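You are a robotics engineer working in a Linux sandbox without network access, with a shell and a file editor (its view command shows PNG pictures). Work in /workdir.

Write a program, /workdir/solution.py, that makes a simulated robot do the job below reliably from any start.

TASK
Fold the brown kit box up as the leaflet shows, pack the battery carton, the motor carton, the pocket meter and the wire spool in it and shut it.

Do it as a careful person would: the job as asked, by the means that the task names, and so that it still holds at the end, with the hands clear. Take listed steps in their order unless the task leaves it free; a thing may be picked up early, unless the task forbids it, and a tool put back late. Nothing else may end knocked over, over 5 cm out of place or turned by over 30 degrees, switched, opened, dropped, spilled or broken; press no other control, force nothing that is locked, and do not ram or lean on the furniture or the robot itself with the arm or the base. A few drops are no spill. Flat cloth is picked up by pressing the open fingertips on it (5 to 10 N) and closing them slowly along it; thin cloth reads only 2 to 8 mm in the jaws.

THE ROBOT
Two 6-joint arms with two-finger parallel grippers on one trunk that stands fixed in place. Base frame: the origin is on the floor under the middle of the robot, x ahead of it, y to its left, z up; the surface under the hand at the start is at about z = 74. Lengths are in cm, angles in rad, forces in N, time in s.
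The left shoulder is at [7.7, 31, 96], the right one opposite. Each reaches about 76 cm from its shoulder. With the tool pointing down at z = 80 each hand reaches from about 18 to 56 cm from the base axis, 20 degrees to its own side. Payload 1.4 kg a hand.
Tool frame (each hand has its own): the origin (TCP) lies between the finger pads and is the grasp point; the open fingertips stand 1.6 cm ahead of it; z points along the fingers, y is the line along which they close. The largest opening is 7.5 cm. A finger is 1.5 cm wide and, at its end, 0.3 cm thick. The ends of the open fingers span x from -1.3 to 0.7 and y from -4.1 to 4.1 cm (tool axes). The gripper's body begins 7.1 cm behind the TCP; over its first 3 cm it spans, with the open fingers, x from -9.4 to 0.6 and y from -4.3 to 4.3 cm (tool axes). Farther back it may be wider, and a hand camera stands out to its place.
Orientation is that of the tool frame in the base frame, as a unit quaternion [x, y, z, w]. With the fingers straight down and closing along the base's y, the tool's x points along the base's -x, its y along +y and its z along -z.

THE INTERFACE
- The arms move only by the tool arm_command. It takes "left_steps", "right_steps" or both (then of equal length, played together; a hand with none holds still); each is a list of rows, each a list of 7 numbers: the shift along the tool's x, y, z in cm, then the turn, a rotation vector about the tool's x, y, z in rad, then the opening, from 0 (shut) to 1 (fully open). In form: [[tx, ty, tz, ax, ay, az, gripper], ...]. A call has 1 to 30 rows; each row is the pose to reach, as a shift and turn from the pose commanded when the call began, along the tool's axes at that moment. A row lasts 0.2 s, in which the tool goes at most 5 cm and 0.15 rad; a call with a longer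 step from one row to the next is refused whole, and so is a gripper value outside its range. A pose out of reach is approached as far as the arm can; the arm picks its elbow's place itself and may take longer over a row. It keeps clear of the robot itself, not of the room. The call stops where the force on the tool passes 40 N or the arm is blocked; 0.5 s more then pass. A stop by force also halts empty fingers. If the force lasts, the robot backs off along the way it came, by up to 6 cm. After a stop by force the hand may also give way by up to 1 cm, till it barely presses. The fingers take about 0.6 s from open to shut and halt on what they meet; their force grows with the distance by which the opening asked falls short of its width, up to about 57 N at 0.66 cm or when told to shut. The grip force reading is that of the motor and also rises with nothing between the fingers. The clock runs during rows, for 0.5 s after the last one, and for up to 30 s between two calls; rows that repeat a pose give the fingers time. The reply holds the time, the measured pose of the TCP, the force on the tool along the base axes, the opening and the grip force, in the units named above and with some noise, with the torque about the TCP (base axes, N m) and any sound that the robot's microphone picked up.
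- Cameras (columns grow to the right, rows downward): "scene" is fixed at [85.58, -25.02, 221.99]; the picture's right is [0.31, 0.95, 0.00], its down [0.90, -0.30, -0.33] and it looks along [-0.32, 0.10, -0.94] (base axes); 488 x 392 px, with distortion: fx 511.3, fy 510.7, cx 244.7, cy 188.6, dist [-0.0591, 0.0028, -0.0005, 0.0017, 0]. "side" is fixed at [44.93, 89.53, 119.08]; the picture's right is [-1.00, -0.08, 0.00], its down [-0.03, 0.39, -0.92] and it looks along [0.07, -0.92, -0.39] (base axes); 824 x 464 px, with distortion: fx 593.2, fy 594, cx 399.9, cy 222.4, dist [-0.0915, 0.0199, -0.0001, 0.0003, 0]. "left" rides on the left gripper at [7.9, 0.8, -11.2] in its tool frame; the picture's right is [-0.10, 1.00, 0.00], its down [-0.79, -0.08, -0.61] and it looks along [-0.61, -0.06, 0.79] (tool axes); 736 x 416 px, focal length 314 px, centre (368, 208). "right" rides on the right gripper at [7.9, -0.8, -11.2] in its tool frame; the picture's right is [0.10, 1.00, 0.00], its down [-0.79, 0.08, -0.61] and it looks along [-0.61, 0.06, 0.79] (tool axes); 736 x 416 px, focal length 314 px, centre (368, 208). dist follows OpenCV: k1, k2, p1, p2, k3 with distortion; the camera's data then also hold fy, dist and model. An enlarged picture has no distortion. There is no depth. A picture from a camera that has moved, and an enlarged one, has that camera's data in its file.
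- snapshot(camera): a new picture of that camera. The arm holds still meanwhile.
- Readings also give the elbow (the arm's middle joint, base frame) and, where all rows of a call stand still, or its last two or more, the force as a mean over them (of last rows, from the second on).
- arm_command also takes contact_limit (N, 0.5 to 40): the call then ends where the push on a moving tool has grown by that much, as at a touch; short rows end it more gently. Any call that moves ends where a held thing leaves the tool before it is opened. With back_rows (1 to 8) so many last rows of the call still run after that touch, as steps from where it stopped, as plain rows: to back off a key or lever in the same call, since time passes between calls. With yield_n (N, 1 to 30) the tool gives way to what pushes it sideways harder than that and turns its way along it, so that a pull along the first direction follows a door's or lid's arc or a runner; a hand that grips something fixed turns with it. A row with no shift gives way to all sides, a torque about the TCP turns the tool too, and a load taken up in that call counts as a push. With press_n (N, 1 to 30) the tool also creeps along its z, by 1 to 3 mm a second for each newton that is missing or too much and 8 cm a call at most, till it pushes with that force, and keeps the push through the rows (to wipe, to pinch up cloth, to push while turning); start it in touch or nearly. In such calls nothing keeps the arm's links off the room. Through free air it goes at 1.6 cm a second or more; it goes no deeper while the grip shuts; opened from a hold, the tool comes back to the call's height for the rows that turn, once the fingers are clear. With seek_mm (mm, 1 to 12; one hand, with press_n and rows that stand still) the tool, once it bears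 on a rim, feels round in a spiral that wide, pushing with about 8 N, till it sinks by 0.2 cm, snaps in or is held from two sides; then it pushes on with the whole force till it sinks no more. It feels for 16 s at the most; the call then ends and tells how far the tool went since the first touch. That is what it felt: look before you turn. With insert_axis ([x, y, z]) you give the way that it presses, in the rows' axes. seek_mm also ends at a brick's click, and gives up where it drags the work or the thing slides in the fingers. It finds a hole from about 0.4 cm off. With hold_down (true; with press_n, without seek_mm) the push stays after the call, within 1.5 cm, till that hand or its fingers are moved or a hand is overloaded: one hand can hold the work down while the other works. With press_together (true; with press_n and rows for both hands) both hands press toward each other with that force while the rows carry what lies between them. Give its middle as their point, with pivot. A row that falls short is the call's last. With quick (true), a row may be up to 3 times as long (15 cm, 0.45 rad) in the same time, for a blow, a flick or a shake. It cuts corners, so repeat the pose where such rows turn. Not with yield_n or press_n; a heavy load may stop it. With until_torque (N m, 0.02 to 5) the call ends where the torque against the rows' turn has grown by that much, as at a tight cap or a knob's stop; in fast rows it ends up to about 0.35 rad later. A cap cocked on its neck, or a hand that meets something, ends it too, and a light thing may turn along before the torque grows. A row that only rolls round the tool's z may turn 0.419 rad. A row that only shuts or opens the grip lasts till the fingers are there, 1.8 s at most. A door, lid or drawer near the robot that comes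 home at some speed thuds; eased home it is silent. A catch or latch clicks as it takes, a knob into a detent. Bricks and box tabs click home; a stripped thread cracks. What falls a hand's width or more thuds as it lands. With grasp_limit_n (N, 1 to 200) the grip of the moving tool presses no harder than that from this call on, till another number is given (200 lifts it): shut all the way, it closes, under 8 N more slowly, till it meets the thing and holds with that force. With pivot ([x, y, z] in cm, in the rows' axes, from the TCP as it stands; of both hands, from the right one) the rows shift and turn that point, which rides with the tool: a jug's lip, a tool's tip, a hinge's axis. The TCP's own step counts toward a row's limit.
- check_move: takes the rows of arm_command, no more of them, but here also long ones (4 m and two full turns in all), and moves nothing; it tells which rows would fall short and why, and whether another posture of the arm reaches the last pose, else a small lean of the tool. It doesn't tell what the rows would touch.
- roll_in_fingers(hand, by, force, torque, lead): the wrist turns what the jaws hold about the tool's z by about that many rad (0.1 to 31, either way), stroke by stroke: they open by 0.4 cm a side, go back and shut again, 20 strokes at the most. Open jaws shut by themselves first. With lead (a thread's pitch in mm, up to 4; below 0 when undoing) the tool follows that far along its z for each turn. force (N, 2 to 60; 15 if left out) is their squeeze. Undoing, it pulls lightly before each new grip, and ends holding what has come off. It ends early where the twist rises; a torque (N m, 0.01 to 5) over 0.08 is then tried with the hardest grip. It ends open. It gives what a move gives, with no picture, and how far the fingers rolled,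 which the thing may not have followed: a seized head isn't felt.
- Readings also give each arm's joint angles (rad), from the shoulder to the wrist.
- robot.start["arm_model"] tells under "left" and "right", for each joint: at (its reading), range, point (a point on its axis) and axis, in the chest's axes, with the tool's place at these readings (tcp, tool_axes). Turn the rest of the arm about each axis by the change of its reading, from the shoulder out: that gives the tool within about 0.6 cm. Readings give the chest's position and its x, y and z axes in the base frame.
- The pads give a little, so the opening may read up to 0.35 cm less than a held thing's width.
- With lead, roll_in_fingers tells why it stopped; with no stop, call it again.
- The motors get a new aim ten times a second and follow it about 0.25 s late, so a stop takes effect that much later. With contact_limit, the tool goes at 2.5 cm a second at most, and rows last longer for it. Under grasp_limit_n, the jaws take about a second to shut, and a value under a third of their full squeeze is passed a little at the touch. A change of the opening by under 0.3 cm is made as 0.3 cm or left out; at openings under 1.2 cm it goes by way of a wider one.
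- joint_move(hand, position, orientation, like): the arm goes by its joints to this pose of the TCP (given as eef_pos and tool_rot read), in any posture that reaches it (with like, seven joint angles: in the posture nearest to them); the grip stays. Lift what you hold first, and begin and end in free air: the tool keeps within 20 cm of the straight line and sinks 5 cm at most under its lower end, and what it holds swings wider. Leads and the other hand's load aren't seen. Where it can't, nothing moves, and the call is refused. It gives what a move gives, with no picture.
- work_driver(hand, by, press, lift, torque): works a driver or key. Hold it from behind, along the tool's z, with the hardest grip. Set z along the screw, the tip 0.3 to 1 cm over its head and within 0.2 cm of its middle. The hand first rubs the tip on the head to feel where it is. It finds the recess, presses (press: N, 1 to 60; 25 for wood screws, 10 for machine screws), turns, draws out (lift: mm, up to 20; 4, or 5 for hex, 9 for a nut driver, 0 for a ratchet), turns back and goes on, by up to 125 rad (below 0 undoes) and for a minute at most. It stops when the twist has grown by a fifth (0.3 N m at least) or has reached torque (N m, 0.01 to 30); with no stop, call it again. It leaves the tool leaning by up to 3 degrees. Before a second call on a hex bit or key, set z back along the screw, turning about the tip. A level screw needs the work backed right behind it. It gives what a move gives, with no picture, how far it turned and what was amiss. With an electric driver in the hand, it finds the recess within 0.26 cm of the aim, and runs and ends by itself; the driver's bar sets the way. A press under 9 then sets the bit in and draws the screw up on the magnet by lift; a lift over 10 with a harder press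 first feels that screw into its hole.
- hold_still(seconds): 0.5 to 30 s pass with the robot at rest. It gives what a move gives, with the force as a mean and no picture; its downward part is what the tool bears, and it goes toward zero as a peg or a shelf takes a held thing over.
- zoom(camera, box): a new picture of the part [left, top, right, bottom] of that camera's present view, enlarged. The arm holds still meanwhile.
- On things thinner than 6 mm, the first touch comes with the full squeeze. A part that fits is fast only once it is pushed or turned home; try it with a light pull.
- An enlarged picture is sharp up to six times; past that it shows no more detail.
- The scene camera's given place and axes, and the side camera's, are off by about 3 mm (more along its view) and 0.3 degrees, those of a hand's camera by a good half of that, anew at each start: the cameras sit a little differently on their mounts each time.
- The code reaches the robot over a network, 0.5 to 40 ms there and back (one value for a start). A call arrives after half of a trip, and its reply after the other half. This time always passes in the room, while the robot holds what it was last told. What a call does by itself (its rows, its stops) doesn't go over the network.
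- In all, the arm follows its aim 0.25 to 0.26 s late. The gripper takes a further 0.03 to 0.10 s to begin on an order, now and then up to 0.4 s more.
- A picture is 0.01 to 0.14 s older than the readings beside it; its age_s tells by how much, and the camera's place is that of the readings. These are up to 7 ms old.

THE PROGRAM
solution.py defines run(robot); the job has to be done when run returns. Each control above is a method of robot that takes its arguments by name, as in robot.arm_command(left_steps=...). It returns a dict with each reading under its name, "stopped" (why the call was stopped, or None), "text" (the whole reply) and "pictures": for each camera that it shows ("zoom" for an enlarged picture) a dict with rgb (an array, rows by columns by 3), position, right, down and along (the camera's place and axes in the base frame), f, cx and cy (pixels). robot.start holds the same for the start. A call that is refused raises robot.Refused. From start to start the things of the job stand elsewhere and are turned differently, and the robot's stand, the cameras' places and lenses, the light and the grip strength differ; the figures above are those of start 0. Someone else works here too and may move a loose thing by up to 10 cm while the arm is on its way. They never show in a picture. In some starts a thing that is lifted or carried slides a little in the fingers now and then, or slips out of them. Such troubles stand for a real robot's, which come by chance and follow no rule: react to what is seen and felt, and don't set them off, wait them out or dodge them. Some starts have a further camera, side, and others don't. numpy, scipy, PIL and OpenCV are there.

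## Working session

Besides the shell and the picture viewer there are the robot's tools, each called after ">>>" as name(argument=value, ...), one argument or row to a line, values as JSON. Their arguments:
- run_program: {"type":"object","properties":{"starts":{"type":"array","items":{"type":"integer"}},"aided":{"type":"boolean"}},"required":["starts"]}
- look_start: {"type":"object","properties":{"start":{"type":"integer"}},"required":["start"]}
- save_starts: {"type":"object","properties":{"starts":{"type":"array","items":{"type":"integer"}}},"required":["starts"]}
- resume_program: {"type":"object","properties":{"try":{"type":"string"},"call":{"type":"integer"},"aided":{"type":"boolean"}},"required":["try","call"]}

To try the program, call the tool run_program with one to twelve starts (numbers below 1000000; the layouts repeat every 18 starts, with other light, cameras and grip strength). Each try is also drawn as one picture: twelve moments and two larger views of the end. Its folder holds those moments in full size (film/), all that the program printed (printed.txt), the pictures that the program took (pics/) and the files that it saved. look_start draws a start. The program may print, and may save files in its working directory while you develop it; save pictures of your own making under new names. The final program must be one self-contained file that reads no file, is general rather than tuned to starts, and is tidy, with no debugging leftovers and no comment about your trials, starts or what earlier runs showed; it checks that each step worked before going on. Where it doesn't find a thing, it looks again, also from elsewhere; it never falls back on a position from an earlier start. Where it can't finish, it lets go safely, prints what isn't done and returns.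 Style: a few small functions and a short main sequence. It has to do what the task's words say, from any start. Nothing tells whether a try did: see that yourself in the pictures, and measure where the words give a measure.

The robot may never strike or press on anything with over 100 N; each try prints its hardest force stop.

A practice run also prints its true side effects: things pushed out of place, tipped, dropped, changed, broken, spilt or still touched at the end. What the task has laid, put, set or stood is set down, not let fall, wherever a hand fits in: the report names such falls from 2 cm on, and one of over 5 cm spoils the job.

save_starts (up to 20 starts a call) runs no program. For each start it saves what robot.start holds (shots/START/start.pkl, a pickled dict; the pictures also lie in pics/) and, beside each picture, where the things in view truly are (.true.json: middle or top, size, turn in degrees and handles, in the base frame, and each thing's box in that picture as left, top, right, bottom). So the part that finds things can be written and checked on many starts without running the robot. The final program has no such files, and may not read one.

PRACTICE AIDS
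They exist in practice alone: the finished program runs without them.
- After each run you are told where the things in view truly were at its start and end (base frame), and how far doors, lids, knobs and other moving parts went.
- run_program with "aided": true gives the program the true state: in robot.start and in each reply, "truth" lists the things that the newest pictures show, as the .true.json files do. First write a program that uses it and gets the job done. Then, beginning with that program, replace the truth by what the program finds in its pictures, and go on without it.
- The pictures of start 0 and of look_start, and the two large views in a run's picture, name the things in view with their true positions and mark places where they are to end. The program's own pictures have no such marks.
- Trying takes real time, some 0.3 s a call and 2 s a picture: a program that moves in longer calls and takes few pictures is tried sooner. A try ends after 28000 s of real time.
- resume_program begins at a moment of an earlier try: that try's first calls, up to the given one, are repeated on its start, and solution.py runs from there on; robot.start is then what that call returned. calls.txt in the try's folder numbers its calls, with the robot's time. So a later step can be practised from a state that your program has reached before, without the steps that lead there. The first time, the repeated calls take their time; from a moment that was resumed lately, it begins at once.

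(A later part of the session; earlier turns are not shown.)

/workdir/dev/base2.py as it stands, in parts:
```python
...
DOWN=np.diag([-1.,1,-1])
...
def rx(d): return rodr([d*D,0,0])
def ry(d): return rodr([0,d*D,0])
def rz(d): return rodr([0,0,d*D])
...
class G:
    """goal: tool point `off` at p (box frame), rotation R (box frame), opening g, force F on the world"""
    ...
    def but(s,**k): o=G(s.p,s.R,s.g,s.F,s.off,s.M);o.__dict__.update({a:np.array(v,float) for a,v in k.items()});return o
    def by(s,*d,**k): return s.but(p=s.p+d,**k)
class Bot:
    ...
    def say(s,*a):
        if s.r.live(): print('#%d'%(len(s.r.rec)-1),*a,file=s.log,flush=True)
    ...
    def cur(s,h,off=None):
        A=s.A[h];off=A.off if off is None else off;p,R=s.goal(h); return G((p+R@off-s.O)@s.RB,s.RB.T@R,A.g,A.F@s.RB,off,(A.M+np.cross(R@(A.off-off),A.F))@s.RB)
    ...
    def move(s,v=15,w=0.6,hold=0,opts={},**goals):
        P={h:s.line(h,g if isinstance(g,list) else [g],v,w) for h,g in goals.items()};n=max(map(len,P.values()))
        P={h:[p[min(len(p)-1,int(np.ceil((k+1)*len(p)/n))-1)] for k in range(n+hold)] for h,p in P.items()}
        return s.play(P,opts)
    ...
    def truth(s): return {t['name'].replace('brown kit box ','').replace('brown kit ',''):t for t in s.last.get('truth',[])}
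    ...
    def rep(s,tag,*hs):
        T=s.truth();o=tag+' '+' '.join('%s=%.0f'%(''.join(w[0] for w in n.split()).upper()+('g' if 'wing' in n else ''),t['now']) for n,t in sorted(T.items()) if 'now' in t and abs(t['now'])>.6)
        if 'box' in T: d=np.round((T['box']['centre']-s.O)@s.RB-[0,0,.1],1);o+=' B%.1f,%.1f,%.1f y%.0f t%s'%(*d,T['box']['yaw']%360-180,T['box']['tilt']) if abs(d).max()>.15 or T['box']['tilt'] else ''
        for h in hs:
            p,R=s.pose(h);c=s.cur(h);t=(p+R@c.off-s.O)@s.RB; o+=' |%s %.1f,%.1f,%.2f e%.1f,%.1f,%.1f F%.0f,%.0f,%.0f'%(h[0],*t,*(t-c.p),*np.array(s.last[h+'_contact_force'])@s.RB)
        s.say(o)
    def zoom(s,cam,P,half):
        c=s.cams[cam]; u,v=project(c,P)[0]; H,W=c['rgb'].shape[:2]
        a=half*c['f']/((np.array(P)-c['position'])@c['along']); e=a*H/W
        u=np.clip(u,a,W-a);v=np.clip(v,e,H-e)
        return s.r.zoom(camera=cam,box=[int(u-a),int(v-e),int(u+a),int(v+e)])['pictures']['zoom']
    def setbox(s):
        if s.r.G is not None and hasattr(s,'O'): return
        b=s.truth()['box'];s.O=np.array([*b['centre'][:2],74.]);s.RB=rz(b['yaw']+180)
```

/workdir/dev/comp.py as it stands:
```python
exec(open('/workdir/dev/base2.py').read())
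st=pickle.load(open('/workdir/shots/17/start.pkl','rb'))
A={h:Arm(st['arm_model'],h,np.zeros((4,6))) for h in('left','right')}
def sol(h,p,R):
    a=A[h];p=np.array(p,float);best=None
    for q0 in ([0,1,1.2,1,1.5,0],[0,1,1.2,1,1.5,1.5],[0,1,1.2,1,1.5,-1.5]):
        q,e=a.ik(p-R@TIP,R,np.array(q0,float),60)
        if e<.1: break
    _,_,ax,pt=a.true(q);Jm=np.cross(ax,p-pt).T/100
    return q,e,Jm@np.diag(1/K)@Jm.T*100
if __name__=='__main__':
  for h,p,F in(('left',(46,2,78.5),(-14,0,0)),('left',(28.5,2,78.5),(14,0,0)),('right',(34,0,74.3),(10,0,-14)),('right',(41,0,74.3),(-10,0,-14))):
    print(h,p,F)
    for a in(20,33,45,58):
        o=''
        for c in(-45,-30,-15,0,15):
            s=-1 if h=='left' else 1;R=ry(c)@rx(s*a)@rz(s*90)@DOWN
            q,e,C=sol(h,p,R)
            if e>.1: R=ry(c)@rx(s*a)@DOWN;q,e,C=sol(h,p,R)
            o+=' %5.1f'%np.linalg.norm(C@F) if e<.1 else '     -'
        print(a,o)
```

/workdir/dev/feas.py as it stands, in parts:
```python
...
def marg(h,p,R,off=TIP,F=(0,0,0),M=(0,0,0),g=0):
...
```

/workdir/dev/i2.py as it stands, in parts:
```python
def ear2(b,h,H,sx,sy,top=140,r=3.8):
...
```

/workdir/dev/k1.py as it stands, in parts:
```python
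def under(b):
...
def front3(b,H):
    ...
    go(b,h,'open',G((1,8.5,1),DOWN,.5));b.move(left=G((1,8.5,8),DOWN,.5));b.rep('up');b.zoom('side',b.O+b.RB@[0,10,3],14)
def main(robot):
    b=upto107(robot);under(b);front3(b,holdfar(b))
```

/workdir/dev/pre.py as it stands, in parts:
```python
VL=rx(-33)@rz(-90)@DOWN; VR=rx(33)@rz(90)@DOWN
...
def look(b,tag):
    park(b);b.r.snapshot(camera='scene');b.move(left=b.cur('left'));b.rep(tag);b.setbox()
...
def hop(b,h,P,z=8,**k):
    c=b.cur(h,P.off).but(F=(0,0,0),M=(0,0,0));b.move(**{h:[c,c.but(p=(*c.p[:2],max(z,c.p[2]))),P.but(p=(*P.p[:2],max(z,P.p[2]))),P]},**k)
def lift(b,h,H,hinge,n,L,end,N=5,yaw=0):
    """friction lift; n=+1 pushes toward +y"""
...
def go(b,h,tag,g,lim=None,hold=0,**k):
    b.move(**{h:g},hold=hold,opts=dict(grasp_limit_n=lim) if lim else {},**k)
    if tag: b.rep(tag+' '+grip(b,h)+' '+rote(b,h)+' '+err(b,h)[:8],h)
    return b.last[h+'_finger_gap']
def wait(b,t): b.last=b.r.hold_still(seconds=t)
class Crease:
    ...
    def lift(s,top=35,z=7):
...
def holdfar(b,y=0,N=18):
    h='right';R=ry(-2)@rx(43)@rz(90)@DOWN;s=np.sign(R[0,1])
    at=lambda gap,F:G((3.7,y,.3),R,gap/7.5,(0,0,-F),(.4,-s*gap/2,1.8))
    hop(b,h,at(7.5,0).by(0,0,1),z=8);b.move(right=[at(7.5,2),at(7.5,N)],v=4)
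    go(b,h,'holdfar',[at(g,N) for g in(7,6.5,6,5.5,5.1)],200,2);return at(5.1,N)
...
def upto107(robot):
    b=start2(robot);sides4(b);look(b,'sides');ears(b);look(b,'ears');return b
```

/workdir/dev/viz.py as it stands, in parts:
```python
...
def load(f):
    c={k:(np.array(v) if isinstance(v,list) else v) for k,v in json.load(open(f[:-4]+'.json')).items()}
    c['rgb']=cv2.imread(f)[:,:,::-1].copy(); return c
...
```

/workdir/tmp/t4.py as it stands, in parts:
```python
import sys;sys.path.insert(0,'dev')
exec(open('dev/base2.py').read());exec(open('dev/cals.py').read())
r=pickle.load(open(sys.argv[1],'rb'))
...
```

View /workdir/tmp/a.png

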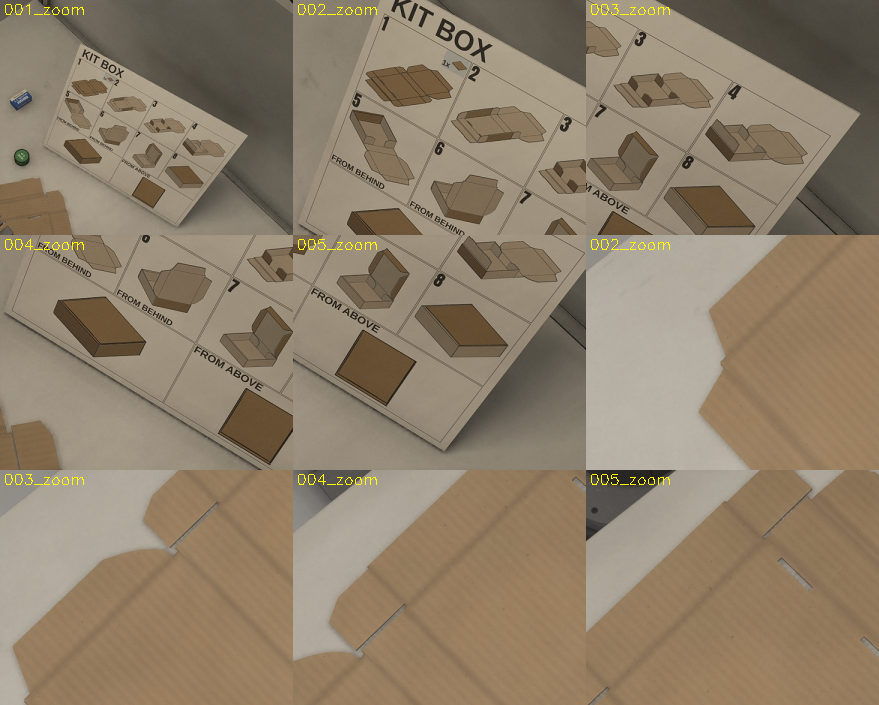

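```bash
cd /workdir; cat dev/outline.py; cat dev/feas.py; cat dev/fitcal2.py; cat dev/e2.py | head -40
```

```text
import numpy as np
HALF=[(0,19.27),(3.02,19.27),(3.2,19.58),(6.33,19.58),(6.5,19.27),(8.08,19.27),(8.38,14.08),(8.77,14.08),(8.77,8.92),(8.96,8.92),(8.96,14.82),(12.23,14.82),(13.24,12.88),(13.24,8.92),(13.44,8.92),(13.44,-8.92),(13.24,-8.92),(13.24,-12.38),(12.23,-14.35),(8.96,-14.35),(8.96,-8.92),(8.65,-8.92),(8.65,-14.04),(8.27,-14.04),(8.27,-14.62),(8.9,-14.75),(10.0,-15.4),(10.75,-16.3),(12.2,-18.98),(12.2,-29.06),(8.27,-30.58),(8.27,-31.3),(7.67,-31.3),(6.54,-35.25),(0,-35.25)]
OUT=np.array(HALF[1:-1]+[(-x,y) for x,y in HALF[-2:0:-1]])
exec(open('/workdir/dev/comp.py').read().split("if __name__")[0])
import sys;sys.path.insert(0,'/workdir/dev')
from dry import spheres
def marg(h,p,R,off=TIP,F=(0,0,0),M=(0,0,0),g=0):
    a=A[h];p=np.array(p,float)
    for q0 in ([0,1,1.2,1,1.5,0],[0,1,1.2,1,1.5,1.5],[0,1,1.2,1,1.5,-1.5]):
        q,e=a.ik(p-R@off,R,np.array(q0,float),60)
        if e<.1: break
    if e>.1: return None
    _,_,ax,pt=a.true(q);qc=q+(np.cross(ax,p-pt)@F+ax@M)/100/K
    m=np.min([np.minimum(x-a.lim[:,0],a.lim[:,1]-x)/D for x in(q,qc)],0)
    S=spheres(a,q,g);S2=spheres(a,qc,g)
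    pl=min((np.linalg.norm(np.maximum(np.abs(s[:-5,:3]-[6,0,85.5])-[11.5,42,3.8],0),axis=1)-s[:-5,3]).min() for s in(S,S2))
    low=(np.delete(S,[0,1,2,11,12,13],0)@[0,0,1,-1]).min()-74
    return m.min(),m.argmin()+1,pl,low,np.linalg.norm(a.fk(qc)[0]-a.fk(q)[0])
def fmt(r): return '      -        ' if r is None else '%3.0f/J%d p%2.0f l%2.0f o%1.0f'%(r[0],r[1],min(r[2],99),r[3],r[4])
if __name__=='__main__':
  print(A['right'].lim/D)
  for s,x in((1,46),(-1,29)):
    for y in(-15,-5,5):
      for a in(0,15,30,42):
        print(s,y,a,' | '.join(fmt(marg('right',(x,y,74.3),ry(-s*f)@rx(a)@rz(90)@DOWN,F=(0,0,-25 if f<40 else -12))) for f in(-3,20,35,50,63)))
import sys;sys.path.insert(0,'/workdir/dev')
from fitcal import *
def grav(K,q):
    p,R,Jm,P=K.fk(q,True); A=Jm[3:].T
    cs=[(P[1]+P[2])/2,(P[2]+P[3])/2,(P[3]+P[4])/2,p+R@[-4.4,0,-10]]; ms=[1.47,.98,.5,1.0]; first=[1,2,3,5]
    t=np.zeros(6)
    for c,m,f in zip(cs,ms,first):
        for j in range(f+1): t[j]+=A[j]@np.cross((c-P[j])/100,[0,0,-9.81*m])
    return t
def sk(v): return np.array([[0,-v[2],v[1]],[v[2],0,-v[0]],[-v[1],v[0],0]])
D=np.pi/180
def tw(c,p): # [rot about p, shift] -> camera delta
    return np.block([[np.eye(3),np.zeros((3,3))],[-sk(c-p),np.eye(3)]])
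for st in(14,17,2):
  log,start=pickle.load(open(f'tmp/cal{st}.pkl','rb'))
  T={t['name']:t for t in start['truth']};O=np.array(T['brown kit box']['centre'])
  K={h:Kin(start,h) for h in('left','right')}
  log=[L for L in log if L['med']<.2]
  for L in log:
      k=K[L['h']];g=grav(k,L['q']);_,_,Jm,_=k.fk(L['q'],True);sg=np.sign(L['qc']-L['q']);c=L['pic']['position']
      f=lambda x:((project(cam_with(L['pic'],x),L['P'])-L['m'])*L['n']).sum(1)
      Jx=np.array([(f(L['x']+e*1e-5)-f(L['x']))/1e-5 for e in np.eye(6)]).T
      C=np.linalg.inv(Jx.T@Jx)+np.diag([(.05*D)**2]*3+[.03**2]*3); L['W']=np.linalg.cholesky(np.linalg.inv(C)).T
      Jc=tw(c,L['p'])@np.vstack([Jm[3:],Jm[:3]]); RR=np.kron(np.eye(2),L['R'])
      L['F']=dict(off=Jc*D,cam=RR*[.2*D,.2*D,.2*D,.2,.2,.2],sag=Jc*g*[1,.1,.1,1,1,1]*D,base=tw(c,k.pt[0])*[D,D,D,.5,.5,.5],bl=Jc*sg*D*.3,gain=Jc*(L['q']-k.at)*D,
        tool=tw(c,L['p'])@RR*[D,D,D,.3,.3,.3],gs=Jc*np.tanh(g/.2)*D)
      L['B']=(tw(c,O)*[D*.3,0,D*.3,.03,.03,0])[:,2:5]
  for use in('off cam','off cam sag','off cam base','off cam sag base','off cam sag base bl','off cam sag base gain','off cam sag base tool','off cam gs base','off cam sag base bl tool gain'):
      u=use.split();n=6*len(u)
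      def row(L):
          A=np.zeros((6,2*n+3));i=int(L['h']=='left');A[:,i*n:i*n+n]=np.hstack([L['F'][k] for k in u]);A[:,-3:]=L['B'];return A
      A=[row(L) for L in log];w=np.ones(len(log))
      for _ in range(6):
          M=np.vstack([a*L['W']@r for a,L,r in zip(w,log,A)]+[np.eye(2*n+3)]);y=np.concatenate([a*L['W']@L['x'] for a,L in zip(w,log)]+[np.zeros(2*n+3)])
          x=np.linalg.lstsq(M,y,rcond=None)[0]
          chi=np.array([np.linalg.norm(L['W']@(r@x-L['x'])) for L,r in zip(log,A)]);w=1/np.sqrt(1+(chi/4)**2)
      print(st,use,'chi med %.2f'%np.median(chi),'prior %.1f'%(x@x))
      if use=='off cam sag base bl':
          for y in x[:-3].reshape(2,-1,6): print('   ',*y)
      if use=='off cam sag base': print('CAL%d='%st,np.round(x[:-3].reshape(2,-1,6),3).tolist(),x[-3:]*[.3,.03,.03])
def run(robot):
    b=Bot(robot); b.cams=robot.start['pictures']
    T={t['name']:t for t in robot.start['truth']}
    box=T['brown kit box']; c=np.array(box['centre']); RB=rz(box['yaw']+180)
    K={h:Kin(robot.start,h) for h in b.cmd}
    rng=np.random.default_rng(1)
    park={'left':np.array([28,45,98.]),'right':np.array([25,-55,98.])}
    log=[]
    for h,o in(('right','left'),('left','right')):
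        b.move(**{o:(park[o],DOWN,1)})
        q=np.array(b.last[h+'_joint angles'])[J]
        n=0
        for _ in range(3000):
            sg=1 if h=='left' else -1
            R=rodr(np.r_[rng.uniform(-.7,.7,2),0])@rz(rng.uniform(-90,90)-sg*40)@DOWN
            look=R@[-.61,0,.79]; look=R@[-.45,0,.89]
            if look[2]>-.6: continue
            aim=c+RB@[rng.uniform(-6,6),rng.uniform(-12,12),0]
            p=aim-look*rng.uniform(20,30)-R@[7.9,0,-11.2]
            if p[2]<81 or (p+R@[-9.4,0,-7])[2]<84 or p[0]>52 or p[0]<24: continue
            p0,R0,_=b.cmd[h]; rv=rvec(R0.T@R); qq=q; ok=True
            for k in np.linspace(0,1,8)[1:]:
                qq,e=K[h].ik(p0+(p-p0)*k,R0@rodr(rv*k),qq,15)
                if e>.05 or K[h].margin(qq)<.08 or qq[2]<.4: ok=False;break
            if not ok: continue
            q=qq
            r=b.move(**{h:(p,R,1)},hold=2)
            pic=robot.snapshot(camera=h)['pictures'][h]
            qr=np.array(r[h+'_joint angles'])[J]
            pf,Rf=K[h].fk(qr); pr,Rr=b.pose(h)
            print(h,'err',pr-p,'rerr',np.degrees(rvec(Rr@R.T)),'dq',np.degrees(qr-q),'fk',pf-pr,np.degrees(rvec(Rf@Rr.T)),r[h+'_contact_force'],[k for k in r if 'reach' in k])
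            log.append(dict(h=h,q=qr,qc=q,p=pr,R=Rr,pic=pic))
            n+=1
            if n==16: break
        b.move(**{h:(np.array([34,sg*20,96.]),DOWN,1)})
    pickle.dump((log,robot.start),open('cal.pkl','wb'))
```

```bash
cd /workdir; python3 - <<'E'
s=open('dev/k1.py').read()
s=s.replace("def main(robot):\n    b=upto107(robot);under(b);front3(b,holdfar(b))\n","def upto138(robot):\n    b=upto107(robot);under(b);front3(b,holdfar(b));return b\n")
open('dev/pre.py','a').write('\n'+s)
E
cat > dev/k2.py <<'E'
def seat(b):
    h='left';b.move(right=b.cur('right').but(F=0*X,g=.8));hop(b,'right',G((0,-22,9),VR))
    P=G((0,8.6,5.1),rz(-90)@DOWN,0);hop(b,h,P.by(0,0,1),z=7)
    for F in(10,20,27): go(b,h,'seat%d'%F,P.but(F=-F*Z),v=3,hold=2);b.say([l for l in b.last['text'].split('\n') if 'lick' in l])
    go(b,h,'off',[P,P.by(0,0,3)]);hop(b,h,G((-3,25,12),VL))
def shut(s):
    b,h,jaw,L=s.b,s.h,s.jaw,s.L
    for n in range(3):
        gap=go(b,h,'shut',[jaw(0,L+.9,22),jaw(0,L-.5,22,0,0)],20,8 if n else 5)
        if gap<L-1.6: break
        gap=go(b,h,'f47',[jaw(25,gap,18,20,0),jaw(45,gap,14,25,0)],w=.4);wait(b,3)
        go(b,h,'open',[jaw(45,gap,10),jaw(45,L+.9,8),jaw(0,L+.9,8)])
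    go(b,h,'sq',jaw(0,.3,16,0,0),200,6);wait(b,2)
    go(b,h,'rel',[jaw(0,.6,8),jaw(0,L,8),jaw(0,L,0).by(0,0,.4)])
def sweep(s,A,W,top,tilt):
    b,h=s.b,s.h;a=A+.2
    def at(t,P=22,k=1):
        f=np.interp(t,[48,68,90,115],[4,13,21,25]);gap=A*np.cos(f*D)+.14+(W*np.cos((t-f)*D) if t<90+f else A*np.sin(f*D)/np.tan((t-f)*D))
        g=s.jaw(f,gap,P,k*np.interp(t,[48,90,120,165],[0,22,10,-10]),a=a,tilt=tilt);return g.but(F=-P*Z-k*np.interp(t,[48,90,125,165],[0,3.5,5,1])*s.out)
    go(b,h,'anchor',[s.jaw(2,7.5,0,a=a,tilt=tilt).by(0,0,.4),s.jaw(2,7.5,2,a=a,tilt=tilt),s.jaw(2,7.5,22,a=a,tilt=tilt)],v=6)
    for ts in((55,68,80,90),(102,115,130),(140,150),(158,top)): go(b,h,'sw%d'%ts[-1],[at(t) for t in ts],w=.3,hold=1)
    wait(b,3)
    go(b,h,'back',[at(t,15,.3) for t in(150,130,110,90)]+[s.jaw(15,6,8,a=a,tilt=tilt)])
    go(b,h,'up',s.jaw(15,6,0,a=a,tilt=tilt).by(0,0,6))
def main(robot):
    b=upto138(robot);seat(b);b.setbox()
    for sx in(1,-1):
        k=0.1 if sx>0 else .85;c=Crease(b,'right',(sx*8.43,-24),sx*X,3.67,rz(90)@DOWN,X,k);c.lift();shut(c);sweep(c,3.8,3.97,165,10 if sx>0 else 25);b.setbox()
    look(b,'wings')
E
./mk k2 17 071 138; grep FAR tmp/log.txt
```

```text
L body [45. -2. 93.  2.] R finger [47. -5. 93.  1.]
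arm-arm min 0.9 at call 127; calls under: [119 120 127]
plateL min 1.3 at call 86; calls under: [86]
plateR min 1.1 at call 159; calls under: [159 164]
tableL min -2.6 at call 43; calls under: [43 44 45 46 47 49 50 57 58 59 60 61]
tableR min -5.9 at call 13; calls under: [ 2  3 11 12 13 14 15 17 18 19 20 21]
#42 FAR 9.7
#147 FAR 11.9
#148 FAR 14.9
#149 FAR 13.5
#150 FAR 12.6
```

```bash
cd /workdir; grep -h -A3 -E "^#[0-9]+ F(62|54|6.|5.) " runs/0[3-5]*/log.txt | cut -c1-170 | tail -32; grep -l "F62" runs/*/log.txt
```

```text
#38 F56 gap0.53 f51.1 r-1.8,1.5,-0.0 err 6.9  BW=4 LBE=-6 LFE=-4 LS=137 RBE=4 B-1.2,-0.7,0.7 y8 t4 |r 8.4,-5.6,0.48 e-0.4,0.4,0.2 F-4,3,26
#39 held BW=3 LBE=-6 LFE=-5 LS=137 RBE=3 B-1.1,-0.8,0.5 y9 t3 |r 8.4,-5.7,0.36 e-0.5,0.3,0.1 F-3,6,22
#40 back gap0.23 f35.1 r0.3,-0.3,1.1 err 3.1  LBE=-1 LFE=-1 LS=90 RBE=1 |r 9.0,-5.9,0.41 e0.1,0.1,0.1 F-3,-3,8
#41 open gap1.98 f0.2 r-0.4,1.0,0.4 err 1.0  LBE=-1 LFE=-1 LS=80 RBE=1 |r 8.3,-6.0,0.25 e-0.5,-0.0,-0.0 F-4,0,2
--
#62 F52 gap0.36 f53.9 r-19.1,-10.2,5.7 err 5.7  FW=-1 LBE=-1 LFE=-1 LS=79 RFE=3 RS=123 B0.2,-6.6,0.1 y-13 t0 |r -6.6,1.7,0.25 e2.2,-4.3,-0.0 F5,5,24
#63 held LBE=-1 LFE=-1 LS=79 RFE=1 RS=126 B0.1,-6.7,-0.0 y-13 t0 |r -6.7,1.7,0.21 e2.2,-4.3,-0.1 F6,1,22
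#64 back gap0.20 f54.7 r1.6,-2.0,-0.5 err 3.2  BW=-2 FW=2 LBE=-1 LFE=-1 LS=78 RFE=2 RS=88 B0.8,-0.1,0.4 y0 t2 |r -7.5,6.4,0.55 e1.3,0.4,0.3 F5,3,6
#65 open gap1.98 f0.4 r0.7,-2.1,0.0 err 1.6  LBE=-1 LFE=-1 LS=78 RFE=1 RS=72 B0.6,-0.1,-0.0 y1 t0 |r -7.7,6.3,0.27 e1.1,0.3,-0.0 F3,1,2
--
#27 F62 gap0.49 f53.8 r-0.8,2.2,0.9 err 6.5  LBE=-16 LFE=-16 LS=143 RBE=1 B0.1,0.3,-0.0 y0 t0 |r 8.9,-3.7,0.21 e0.1,0.3,-0.1 F-0,1,19
#28 held LBE=-20 LFE=-20 LS=143 RBE=1 B-0.0,0.3,-0.0 y0 t0 |r 8.9,-3.7,0.20 e0.0,0.3,-0.1 F-0,2,18
#30 up gap3.00 f0.0 r-0.1,0.0,-0.0 err 0.2  LBE=-7 LFE=-7 LS=83 B-0.1,0.3,-0.0 y0 t0 |r 9.1,-4.1,5.77 e0.2,-0.1,-0.0 F5,4,0
#34 close gap4.82 f14.1 r-1.2,0.1,0.6 err 3.9  LBE=-7 LFE=-7 LS=83 RBE=1 RS=2 B-0.7,0.2,0.1 y1 t0 |r -9.3,5.9,0.08 e-0.6,-0.1,-0.2 F-3,2,15
--
#49 F54 gap0.33 f54.2 r0.5,-5.0,1.4 err 5.7  FW=1 LBE=-7 LFE=-7 LS=81 RBE=-2 RFE=-2 RS=135 B0.6,0.1,-0.0 y0 t0 |r -7.6,6.3,0.12 e1.3,0.3,-0.2 F-3,-2,16
#50 held FW=1 LBE=-7 LFE=-7 LS=81 RBE=-2 RFE=-2 RS=136 B0.6,0.2,-0.0 y0 t0 |r -7.6,6.2,0.09 e1.3,0.2,-0.2 F-4,-1,18
#52 up gap2.97 f0.1 r0.2,-0.3,0.1 err 0.6  LBE=-7 LFE=-7 LS=81 RBE=-1 RFE=-1 RS=74 B-0.2,-0.2,0.1 y-2 t0 |r -8.7,6.3,5.33 e0.2,0.3,-0.4 F-2,-2,-2
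#55 sides LFE=-7 LLWg=1 RFE=-1 RS=74 B-0.2,-0.2,0.1 y-2 t0
runs/040_start17/log.txt
```

```bash
cd /workdir; cat > tmp/t5.py <<'E'
exec(open('/workdir/dev/feas.py').read().split("if __name__")[0])
print(A['right'].lim/D)
for s,xs in((-1,(26,30,34)),(1,(42,46,50))):
  for x in xs:
   for y in(-32,-20):
    for sg in(90,-90):
      o=[]
      for t in(-40,-20,0,20):
        r=[]
        for f in(-20,30,55,66):
            Rr=ry(-s*f);r.append(marg('right',np.array([x,y,74.14])+Rr@[0,0,2.3],Rr@rz(sg)@DOWN@ry(t),F=(0,0,-5)))
        o.append('t%d '%t+('   --    ' if any(k is None for k in r) else 'm%2.0f p%2.0f l%4.1f'%(min(k[0] for k in r),min(min(k[2] for k in r),20),min(k[3] for k in r))))
      print(s,x,y,sg,' | '.join(o))
E
python3 tmp/t5.py
```

```text
Traceback (most recent call last):
  File "/workdir/tmp/t5.py", line 1, in <module>
    exec(open('/workdir/dev/feas.py').read().split("if __name__")[0])
    ~~~~^^^^^^^^^^^^^^^^^^^^^^^^^^^^^^^^^^^^^^^^^^^^^^^^^^^^^^^^^^^^^
  File "<string>", line 1
    exec(open('/workdir/dev/comp.py').read().split("
                                                   ^
SyntaxError: unterminated string literal (detected at line 1)
```

```bash
cd /workdir; sed -i '1s/.*/__name__="x";exec(open("\/workdir\/dev\/feas.py").read())/' tmp/t5.py; python3 tmp/t5.py
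```

```text
[[-148.  173.]
 [ -88.  118.]
 [   2.  175.]
 [ -88.   88.]
 [   2.  178.]
 [-118.  118.]]
-1 26 -32 90 t-40    --     | t-20    --     | t0    --     | t20    --    
-1 26 -32 -90 t-40    --     | t-20    --     | t0    --     | t20    --    
-1 26 -20 90 t-40    --     | t-20    --     | t0    --     | t20    --    
-1 26 -20 -90 t-40    --     | t-20    --     | t0    --     | t20    --    
-1 30 -32 90 t-40    --     | t-20    --     | t0    --     | t20    --    
-1 30 -32 -90 t-40    --     | t-20    --     | t0    --     | t20    --    
-1 30 -20 90 t-40    --     | t-20    --     | t0    --     | t20    --    
-1 30 -20 -90 t-40    --     | t-20    --     | t0    --     | t20    --    
-1 34 -32 90 t-40    --     | t-20    --     | t0    --     | t20    --    
-1 34 -32 -90 t-40    --     | t-20    --     | t0    --     | t20    --    
-1 34 -20 90 t-40    --     | t-20    --     | t0    --     | t20    --    
-1 34 -20 -90 t-40    --     | t-20    --     | t0    --     | t20    --    
1 42 -32 90 t-40    --     | t-20    --     | t0    --     | t20    --    
1 42 -32 -90 t-40    --     | t-20    --     | t0    --     | t20 m 3 p-1 l-0.6
1 42 -20 90 t-40    --     | t-20    --     | t0    --     | t20 m 5 p 0 l-0.6
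1 42 -20 -90 t-40    --     | t-20    --     | t0    --     | t20    --    
1 46 -32 90 t-40    --     | t-20    --     | t0    --     | t20    --    
1 46 -32 -90 t-40    --     | t-20    --     | t0    --     | t20 m 4 p 2 l-0.6
1 46 -20 90 t-40    --     | t-20    --     | t0 m 2 p-0 l 0.8 | t20    --    
1 46 -20 -90 t-40    --     | t-20    --     | t0    --     | t20    --    
1 50 -32 90 t-40    --     | t-20    --     | t0    --     | t20    --    
1 50 -32 -90 t-40    --     | t-20    --     | t0    --     | t20    --    
1 50 -20 90 t-40    --     | t-20    --     | t0    --     | t20    --    
1 50 -20 -90 t-40    --     | t-20    --     | t0    --     | t20    --    
```

```bash
cd /workdir; cat > tmp/t6.py <<'E'
__name__="x";exec(open("/workdir/dev/feas.py").read())
X,Y,Z=np.eye(3)
def dr(t): return np.array([0,-np.cos(t*D),np.sin(t*D)])
def wing(sx,th,e,tau,sg):
    u=dr(e);n=dr(e+90);w=sx*X*np.cos(th*D)+n*np.sin(th*D)
    z=-(u*np.cos(tau*D)+w*np.sin(tau*D));x=sg*(-w*np.cos(tau*D)+u*np.sin(tau*D))
    return np.array([sx*8.23,-9.15,.14])+4.8*dr(46)+13.5*u+2.8*w,np.array([x,np.cross(z,x),z]).T
for O in([38,-3,74],[33,-3,74],[38,5,74]):
 for e in(45,62,80):
  for sx,sg,tau in((1,1,0),(1,1,25),(-1,1,0),(-1,1,25),(-1,-1,45)):
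    ok=[th for th in range(0,181,10) for p,R in[wing(sx,th,e,tau,sg)] for m in[marg('right',p+O,R)] if m and m[0]>2 and m[2]>1.5]
    print(O[:2],e,'sx',sx,'sg',sg,'tau',tau,ok[:1],ok[-1:],len(ok),end=' | ' if (sx,sg)!=(-1,-1) else '\n') if 0 else print(('%s e%d '%(O[:2],e) if(sx,tau)==(1,0) else ''),'(%d,%d,%d):%s-%s'%(sx,sg,tau,ok[:1],ok[-1:]),end='\n' if sg<0 else ' ')
E
python3 tmp/t6.py
```

```text
[38, -3] e45  (1,1,0):[0]-[100]  (1,1,25):[70]-[130]  (-1,1,0):[80]-[180]  (-1,1,25):[50]-[160]  (-1,-1,45):[20]-[120]
[38, -3] e62  (1,1,0):[0]-[120]  (1,1,25):[80]-[130]  (-1,1,0):[50]-[180]  (-1,1,25):[30]-[180]  (-1,-1,45):[10]-[80]
[38, -3] e80  (1,1,0):[0]-[130]  (1,1,25):[100]-[140]  (-1,1,0):[30]-[180]  (-1,1,25):[20]-[120]  (-1,-1,45):[0]-[60]
[33, -3] e45  (1,1,0):[0]-[100]  (1,1,25):[60]-[130]  (-1,1,0):[80]-[180]  (-1,1,25):[50]-[180]  (-1,-1,45):[30]-[120]
[33, -3] e62  (1,1,0):[0]-[120]  (1,1,25):[70]-[140]  (-1,1,0):[50]-[180]  (-1,1,25):[20]-[180]  (-1,-1,45):[10]-[70]
[33, -3] e80  (1,1,0):[0]-[140]  (1,1,25):[90]-[150]  (-1,1,0):[20]-[180]  (-1,1,25):[0]-[180]  (-1,-1,45):[0]-[40]
[38, 5] e45  (1,1,0):[0]-[120]  (1,1,25):[70]-[140]  (-1,1,0):[50]-[180]  (-1,1,25):[20]-[180]  (-1,-1,45):[20]-[90]
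[38, 5] e62  (1,1,0):[0]-[130]  (1,1,25):[90]-[150]  (-1,1,0):[30]-[180]  (-1,1,25):[10]-[180]  (-1,-1,45):[10]-[60]
[38, 5] e80  (1,1,0):[80]-[140]  (1,1,25):[110]-[150]  (-1,1,0):[20]-[180]  (-1,1,25):[10]-[100]  (-1,-1,45):[0]-[50]
```

```bash
cd /workdir; cat > dev/k2.py <<'E'
def dr(t): return np.array([0,-np.cos(t*D),np.sin(t*D)])
def lidpt(bw,l,u,out=0): return np.array([0,-9.15,.14])+4.8*dr(bw)+u*dr(bw+l)+out*dr(bw+l-90)
def seat(b):
    h='left';b.move(right=b.cur('right').but(F=0*X,g=.8));hop(b,'right',G((0,-22,9),VR))
    P=G((0,8.6,5.1),rz(-90)@DOWN,0);hop(b,h,P.by(0,0,1),z=7)
    for F in(10,20,27): go(b,h,'seat%d'%F,P.but(F=-F*Z),v=3,hold=2);b.say([l for l in b.last['text'].split('\n') if 'lick' in l])
    go(b,h,'off',[P,P.by(0,0,2)])
def clamp(b):
    h='left';C=G((0,8.8,.9),DOWN,.45);hop(b,h,C,z=6.5);C=C.but(g=0);go(b,h,'clamp',C,200,3);return C
def raise_lid(b,C):
    h='right';R=rx(58)@DOWN;P=G((0,-33,.6),R,0)
    hop(b,h,P.by(0,-5,.5),z=8)
    go(b,'left','lifted',C.but(p=C.p+2*Z,R=rx(-3)@DOWN),v=5,hold=1)
    go(b,h,'under',P,v=6);b.zoom('side',b.O+b.RB@[0,-10,3],30)
    H=C.but(F=-10*Z,M=100*X);go(b,'left','held',[C,H],v=5)
    def at(e,k=1):
        bw=min(e,90);l=e-bw;u=np.interp(e,[0,50],[19,15.5]);n=dr(e+90)
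        return G(lidpt(bw,l,u,.35),rx(np.interp(e,[30,110],[58,40]))@DOWN,0,k*1.6*n)
    for e in(30,60,90,120): go(b,h,'e%d'%e,[at(t) for t in range(e-24,e+1,6)],v=10)
    wait(b,3);b.zoom('side',b.O+b.RB@[0,-5,10],30)
    go(b,h,'back',[at(t,0) for t in range(110,39,-10)],v=12);b.rep('left','left');return H
def main(robot):
    b=upto138(robot);seat(b);b.setbox();raise_lid(b,clamp(b));b.zoom('side',b.O+b.RB@[0,-5,10],30)
E
./mk k2 17 071 138; grep FAR tmp/log.txt
```

```text
L body [45. -2. 93.  2.] R finger [47. -5. 93.  1.]
arm-arm min 0.9 at call 127; calls under: [119 120 127]
plateL min 1.3 at call 86; calls under: [86]
plateR min 2.2 at call 27; calls under: []
tableL min -2.6 at call 43; calls under: [43 44 45 46 47 49 50 57 58 59 60 61]
tableR min -5.9 at call 13; calls under: [ 2  3 11 12 13 14 15 17 18 19 20 21]
Traceback (most recent call last):
RuntimeError: IK short right 1.56 [-0.52  0.93  1.29  1.52  0.87 -1.34] at [  0.   -32.29   8.36]
#42 FAR 9.7
```

```bash
cd /workdir; sed -i "s/R=rx(58)@DOWN;P=G((0,-33/R=rz(-30)@rx(58)@DOWN;P=G((0,-33/; s/,rx(np.interp(e,\[30,110\],\[58,40\]))@DOWN/,rz(-30)@rx(np.interp(e,[30,110],[58,40]))@DOWN/; s/h='left';b.move(right=b.cur('right').but(F=0\*X,g=.8))/h='left';b.move(left=b.cur(h).by(0,5,0),right=b.cur('right').but(F=0*X,g=.8))/" dev/k2.py; ./mk k2 17 071 138; grep FAR tmp/log.txt
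```

```text
L body [44. -3. 80.  2.] R finger [44. -7. 80.  1.]
arm-arm min 1.3 at call 119; calls under: [119 120]
plateL min 1.3 at call 86; calls under: [86]
plateR min 2.2 at call 27; calls under: []
tableL min -2.6 at call 43; calls under: [43 44 45 46 47 49 50 57 58 59 60 61]
tableR min -5.9 at call 13; calls under: [ 2  3 11 12 13 14 15 17 18 19 20 21]
#42 FAR 9.7
```

>>> resume_program(
  try="071_start17",
  call=138,
  aided=true,
)

```text
start 17: the program ran to its end; ended at 358 s after 22 calls; force stops 0; side effects: kit box front is still touched; kit box inner is still touched; picture: runs/072_start17/film.png
truly, at the start (base frame, cm): brown kit box middle [40.8, 5.0, 74.1], turned -178.0 degrees; battery carton middle [63.6, 24.4, 74.8], turned -121.0 degrees; brown kit box inside top [40.9, 4.9, 74.3], turned -178.0 degrees; motor carton middle [29.4, 28.1, 75.1], turned -89.0 degrees; pocket meter middle [60.7, 7.6, 75.0], turned 176.0 degrees; wire spool middle [37.8, 31.6, 75.0], turned 59.0 degrees; brown kit box right back ear middle [30.1, -6.8, 74.1], turned to 0.0 degrees (shut 90.0, open 0.0); brown kit box right side middle [29.8, 4.7, 74.1], turned to 0.0 degrees (shut 90.0, open 0.0); brown kit box right front ear middle [29.5, 16.5, 74.1], turned to -0.0 degrees (shut 90.0, open 0.0); brown kit box inner wall middle [40.4, 22.0, 74.1], turned to 0.0 degrees (shut 90.0, open 0.0); brown kit box wall top middle [40.5, 19.3, 74.1], turned to -0.0 degrees (shut 90.0, open 0.0); brown kit box front wall middle [40.5, 16.6, 74.1], turned to -0.0 degrees (shut 90.0, open 0.0); brown kit box back wall middle [41.2, -6.5, 74.1], turned to -0.0 degrees (shut 90.0, open 0.0); brown kit box right lid wing middle [31.4,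 -18.2, 74.1], turned to 0.0 degrees (shut 90.0, open 0.0); brown kit box lid middle [41.5, -17.6, 74.1], turned to 0.0 degrees (shut 90.0, open 0.0); brown kit box left front ear middle [51.6, 17.1, 74.1], turned to -0.0 degrees (shut 90.0, open 0.0)
truly, at the end (base frame, cm): brown kit box middle [37.8, -2.1, 74.1], turned 176.0 degrees; battery carton middle [63.6, 24.4, 74.8], turned -121.0 degrees; brown kit box inside top [37.7, -2.2, 74.3], turned 176.0 degrees; motor carton middle [29.4, 28.1, 75.1], turned -89.0 degrees; pocket meter middle [60.7, 7.6, 75.0], turned 176.0 degrees; wire spool middle [37.8, 31.6, 75.0], turned 59.0 degrees; brown kit box inner wall middle [38.3, 6.4, 76.6], turned to 91.5 degrees (shut 90.0, open 0.0); brown kit box front wall middle [38.3, 7.1, 76.6], turned to 90.5 degrees (shut 90.0, open 0.0); brown kit box wall top middle [38.3, 6.7, 79.0], turned to 89.2 degrees (shut 90.0, open 0.0); brown kit box lid flap middle [36.2, -26.0, 91.0], turned to 1.5 degrees (shut 90.0, open 0.0); brown kit box lid middle [36.5, -20.5, 81.9], turned to 54.1 degrees (shut 90.0, open 0.0); brown kit box left side middle [46.4, -2.6, 76.6], turned to 89.2 degrees (shut 90.0, open 0.0); brown kit box right side middle [29.1, -1.5, 76.6], turned to 89.2 degrees (shut 90.0, open 0.0); brown kit box right lid wing middle [26.5, -20.0, 82.2], turned to 0.2 degrees (shut 90.0, open 0.0); brown kit box left lid wing middle [46.6, -21.3, 82.2], turned to 0.2 degrees (shut 90.0, open 0.0); brown kit box left back ear middle [43.2, -11.7, 76.6], turned to 80.6 degrees (shut 90.0, open 0.0)
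truly, parts that move: brown kit box right back ear turns from 90 (shut) to 0 (open) degrees: 0 at the start, 0 to 82.4 on the way, 82.3 at the end; brown kit box right side turns from 90 (shut) to 0 (open) degrees: 0 at the start, 0 to 90 on the way, 89.2 at the end; brown kit box right front ear turns from 90 (shut) to 0 (open) degrees: -0 at the start, -0 to 89.8 on the way, 89.6 at the end; brown kit box inner wall turns from 90 (shut) to 0 (open) degrees: 0 at the start, 0 to 107.1 on the way, 91.5 at the end; brown kit box wall top turns from 90 (shut) to 0 (open) degrees: -0 at the start, -0 to 97.7 on the way, 89.2 at the end; brown kit box front wall turns from 90 (shut) to 0 (open) degrees: -0 at the start, -0 to 90.5 on the way, 90.5 at the end; brown kit box back wall turns from 90 (shut) to 0 (open) degrees: -0 at the start, -0.1 to 0.1 on the way, -0.1 at the end; brown kit box right lid wing turns from 90 (shut) to 0 (open) degrees: 0 at the start, 0 to 0.2 on the way, 0.2 at the end
```

```bash
cd /workdir; ./L | sed 's/LBE=8. //;s/RBE=8. //;s/.FE=90 //g' | cut -c1-220
```

```text
/workdir/runs/072_start17
#142 !! ['heard: click, click'] None
#142 seat10 gap0.00 f31.1 r-0.9,0.7,0.1 err 2.7  FW=90 IW=98 LS=89 RS=89 WT=81 B-0.4,-0.3,0.1 y-4 t0 |l -0.2,8.3,4.91 e-0.2,-0.3,-0.2 F1,-1,10
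#142 ['heard: click, click']
#143 seat20 gap0.00 f30.7 r-1.5,1.1,0.2 err 5.4  FW=90 IW=93 LS=89 RS=89 WT=86 B-0.4,-0.3,0.1 y-4 t0 |l -0.4,8.2,4.66 e-0.4,-0.4,-0.4 F1,0,18
#143 []
#144 seat27 gap0.00 f30.3 r-1.8,1.3,-0.0 err 7.2  FW=90 IW=91 LS=89 RS=89 WT=88 B-0.4,-0.3,0.1 y-4 t0 |l -0.5,8.0,4.52 e-0.5,-0.6,-0.6 F-0,1,24
#144 []
#145 off gap0.00 f30.2 r0.1,0.1,-0.0 err 0.5  FW=89 IW=91 LS=89 RS=89 WT=88 B-0.4,-0.3,0.1 y-4 t0 |l -0.1,8.5,6.67 e-0.1,-0.1,-0.4 F0,1,-2
#147 clamp gap0.86 f54.1 r-0.3,-0.7,-0.1 err 0.5  FW=90 IW=92 LS=89 RS=89 WT=88 B-0.1,-0.3,0.1 y-4 t0 |l 0.3,8.6,1.17 e0.3,-0.2,0.3 F-2,1,0
#149 lifted gap0.86 f53.9 r0.8,-0.2,0.1 err 0.4  FW=90 IW=92 LS=89 L=-1 RS=89 WT=88 B-0.5,-0.1,1.6 y-4 t2 |l 0.0,8.9,2.45 e0.0,0.1,-0.5 F3,-1,-2
#150 under gap0.00 f38.5 r-3.8,-1.1,-0.2 err 1.3  FW=90 IW=92 LS=89 RS=89 WT=88 B-0.5,0.8,1.4 y-4 t1 |r 0.0,-34.3,0.92 e0.0,-1.3,0.3 F1,-5,-3
#152 held gap0.86 f53.8 r2.2,-0.1,0.2 err 3.7  FW=90 IW=92 LS=89 L=2 RS=89 WT=89 B-0.3,0.8,-0.0 y-4 t0 |l 0.1,9.6,1.03 e0.1,0.8,0.1 F0,1,11
#153 e30 gap0.00 f38.6 r-2.2,-0.8,-0.9 err 1.0  FW=90 IW=92 LS=89 L=23 LF=3 RS=89 WT=89 B-0.1,1.0,-0.0 y-4 t0 |r 0.2,-28.7,11.54 e0.2,-0.6,0.8 F1,-3,-1
#154 e60 gap0.00 f39.2 r-1.5,-0.2,0.1 err 0.4  FW=90 IW=92 LS=89 L=50 LF=2 RS=89 WT=89 B-0.1,1.0,-0.0 y-4 t0 |r -0.4,-19.4,17.86 e-0.4,0.2,0.3 F2,-3,-1
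#155 e90 gap0.00 f39.0 r-1.7,0.3,0.3 err 0.7  FW=90 IW=92 LS=89 L=84 LF=2 RS=89 WT=89 B-0.1,1.0,-0.0 y-4 t0 |r -0.6,-9.2,20.24 e-0.6,0.3,-0.2 F-1,-3,-4
#156 e120 gap0.00 f38.8 r-2.0,0.5,-0.0 err 0.7  FW=90 IW=92 LS=89 L=108 LF=2 RS=89 WT=89 B-0.1,1.0,-0.0 y-4 t0 |r -0.6,-1.7,17.88 e-0.6,0.0,-0.7 F-3,-4,-1
#159 back gap0.00 f39.0 r-2.4,0.0,0.1 err 0.5  FW=90 IW=92 LS=89 L=54 LF=2 RS=89 WT=89 B-0.1,1.0,-0.0 y-4 t0 |r -0.4,-25.6,13.70 e-0.4,-0.2,0.3 F-0,3,2
#159 left FW=90 IW=92 LS=89 L=54 LF=2 RS=89 WT=89 B-0.1,1.0,-0.0 y-4 t0 |l 0.1,9.7,1.03 e0.1,0.9,0.1 F-2,2,12
```

View /workdir/tmp/a.png

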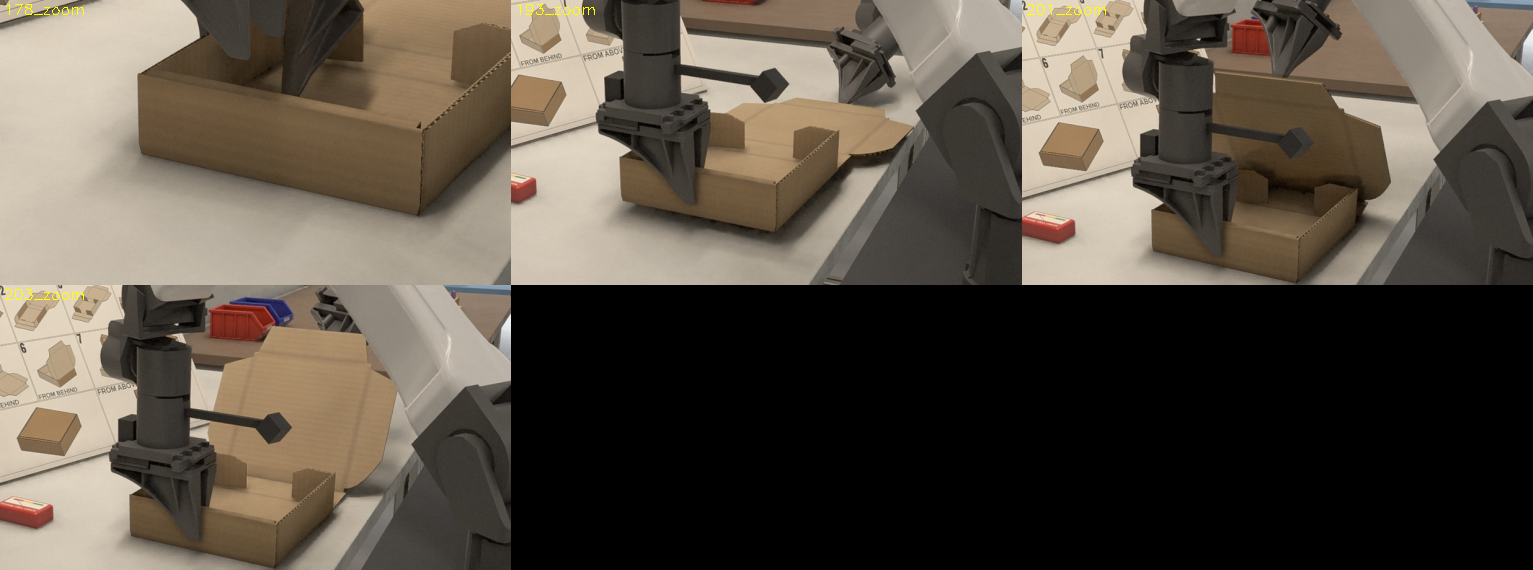

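```bash
cd /workdir; python3 - <<'E'
import pickle
r=pickle.load(open('runs/072_start17/rec.pkl','rb'))
for i in range(146,len(r)):
    T={t['name'][14:]:t for t in r[i].get('truth',[])}
    print(i,{k:T[k]['now'] for k in('back wall','lid','lid flap','left back ear','right back ear') if k in T},T.get('back wall',{}).get('centre'))
E
grep -h -o "BW=[-0-9]*" runs/0*/log.txt | sort | uniq -c
```

```text
146 {'lid': 0.1, 'lid flap': 0.0} None
147 {'back wall': -0.1, 'lid': 0.1} [36.8, -15.0, 74.2]
148 {'lid': 0.1, 'lid flap': 0.0, 'left back ear': 80.6} None
149 {'lid': -0.9, 'lid flap': 0.0, 'left back ear': 80.6} None
150 {'lid': -0.6, 'lid flap': 0.0} None
151 {'lid': -0.6, 'lid flap': 0.0, 'left back ear': 80.6} None
152 {'lid': 1.5, 'lid flap': 0.0, 'left back ear': 80.6} None
153 {'lid': 23.3, 'lid flap': 2.8, 'left back ear': 80.6} None
154 {'lid': 50.2, 'lid flap': 1.6, 'left back ear': 80.6} None
155 {'lid': 83.7, 'lid flap': 1.6, 'left back ear': 80.6} None
156 {'lid': 108.4, 'lid flap': 1.6, 'right back ear': 82.3} None
157 {'lid': 109.6, 'lid flap': 1.6, 'right back ear': 82.3} None
158 {'lid': 109.6, 'lid flap': 1.6, 'right back ear': 82.3} None
159 {'lid': 54.1, 'lid flap': 1.5, 'left back ear': 80.6} None
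160 {'lid': 54.1, 'lid flap': 1.5, 'left back ear': 80.6} None
      6 BW=-1
      8 BW=-2
      1 BW=-3
      1 BW=-4
      2 BW=0
      5 BW=1
      1 BW=2
      4 BW=3
      4 BW=4
      1 BW=5
      2 BW=7
```

```bash
cd /workdir; python3 - <<'E'
s=open('dev/k2.py').read()
s=s.replace("C.but(p=C.p+2*Z,R=rx(-3)@DOWN)","C.but(p=C.p+3.5*Z,R=rx(-4)@DOWN)").replace("go(b,h,'under',P,v=6)","go(b,h,'under',P.by(0,0,-.2),v=6)")
s=s.replace("def main(robot):","""def ear2(b,sx,top=152,r=4.2):
    h='right';sy=-1;c=np.array([sx*8.7,sy*8.8,2.4])
    def at(t,gap=.7,k=1):
        d=np.array([-sx*np.sin(t*D),sy*np.cos(t*D),0]);n=np.array([sx*np.cos(t*D),sy*np.sin(t*D),0])
        return G(c+r*d+gap*n,VR,0,-n*k*2)
    hop(b,h,at(60,1,0),z=6.5);go(b,h,'ear',[at(u) for u in np.linspace(70,top,10)],v=6);wait(b,3);b.rep('w',h)
    b.move(right=[at(t,1,0) for t in (top-20,top-40,top-60,top-75)]+[at(top-80,1.2,0).by(0,0,4.5)],v=8);b.rep('rel')
def main(robot):""")
s=s.replace("raise_lid(b,clamp(b));","C=clamp(b);b.move(left=C.but(F=-10*Z,M=100*X));ear2(b,1);ear2(b,-1);raise_lid(b,C);")
open('dev/k2.py','w').write(s)
s=open('dev/base2.py').read()
s=s.replace("T=s.truth();o=tag+' '+' '.join(","T=s.truth();s.seen=getattr(s,'seen',{});N={n:t for n,t in T.items() if 'now' in t and abs(t['now']-s.seen.get(n,0))>1.5};s.seen.update({n:t['now'] for n,t in N.items()})\n        if 'lid' in T and 'box' in T:\n            d=(np.array(T['lid']['pivot'])-T['box']['centre'])@rz(T['box']['yaw']+180);tag+=' b~%.0f'%np.degrees(np.arctan2(d[2],-d[1]-9.15))\n        o=tag+' '+' '.join(").replace("for n,t in sorted(T.items()) if 'now' in t and abs(t['now'])>.6)","for n,t in sorted(N.items()))")
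open('dev/base2.py','w').write(s)
E
./mk k2 17 072 147; grep FAR tmp/log.txt
```

```text
L body [44. -3. 80.  2.] R finger [44. -7. 80.  1.]
arm-arm min 1.3 at call 119; calls under: [119 120]
plateL min 1.3 at call 86; calls under: [86]
plateR min 2.2 at call 27; calls under: []
tableL min -2.6 at call 43; calls under: [43 44 45 46 47 49 50 57 58 59 60 61]
tableR min -5.9 at call 13; calls under: [ 2  3 11 12 13 14 15 17 18 19 20 21]
#42 FAR 9.7
```

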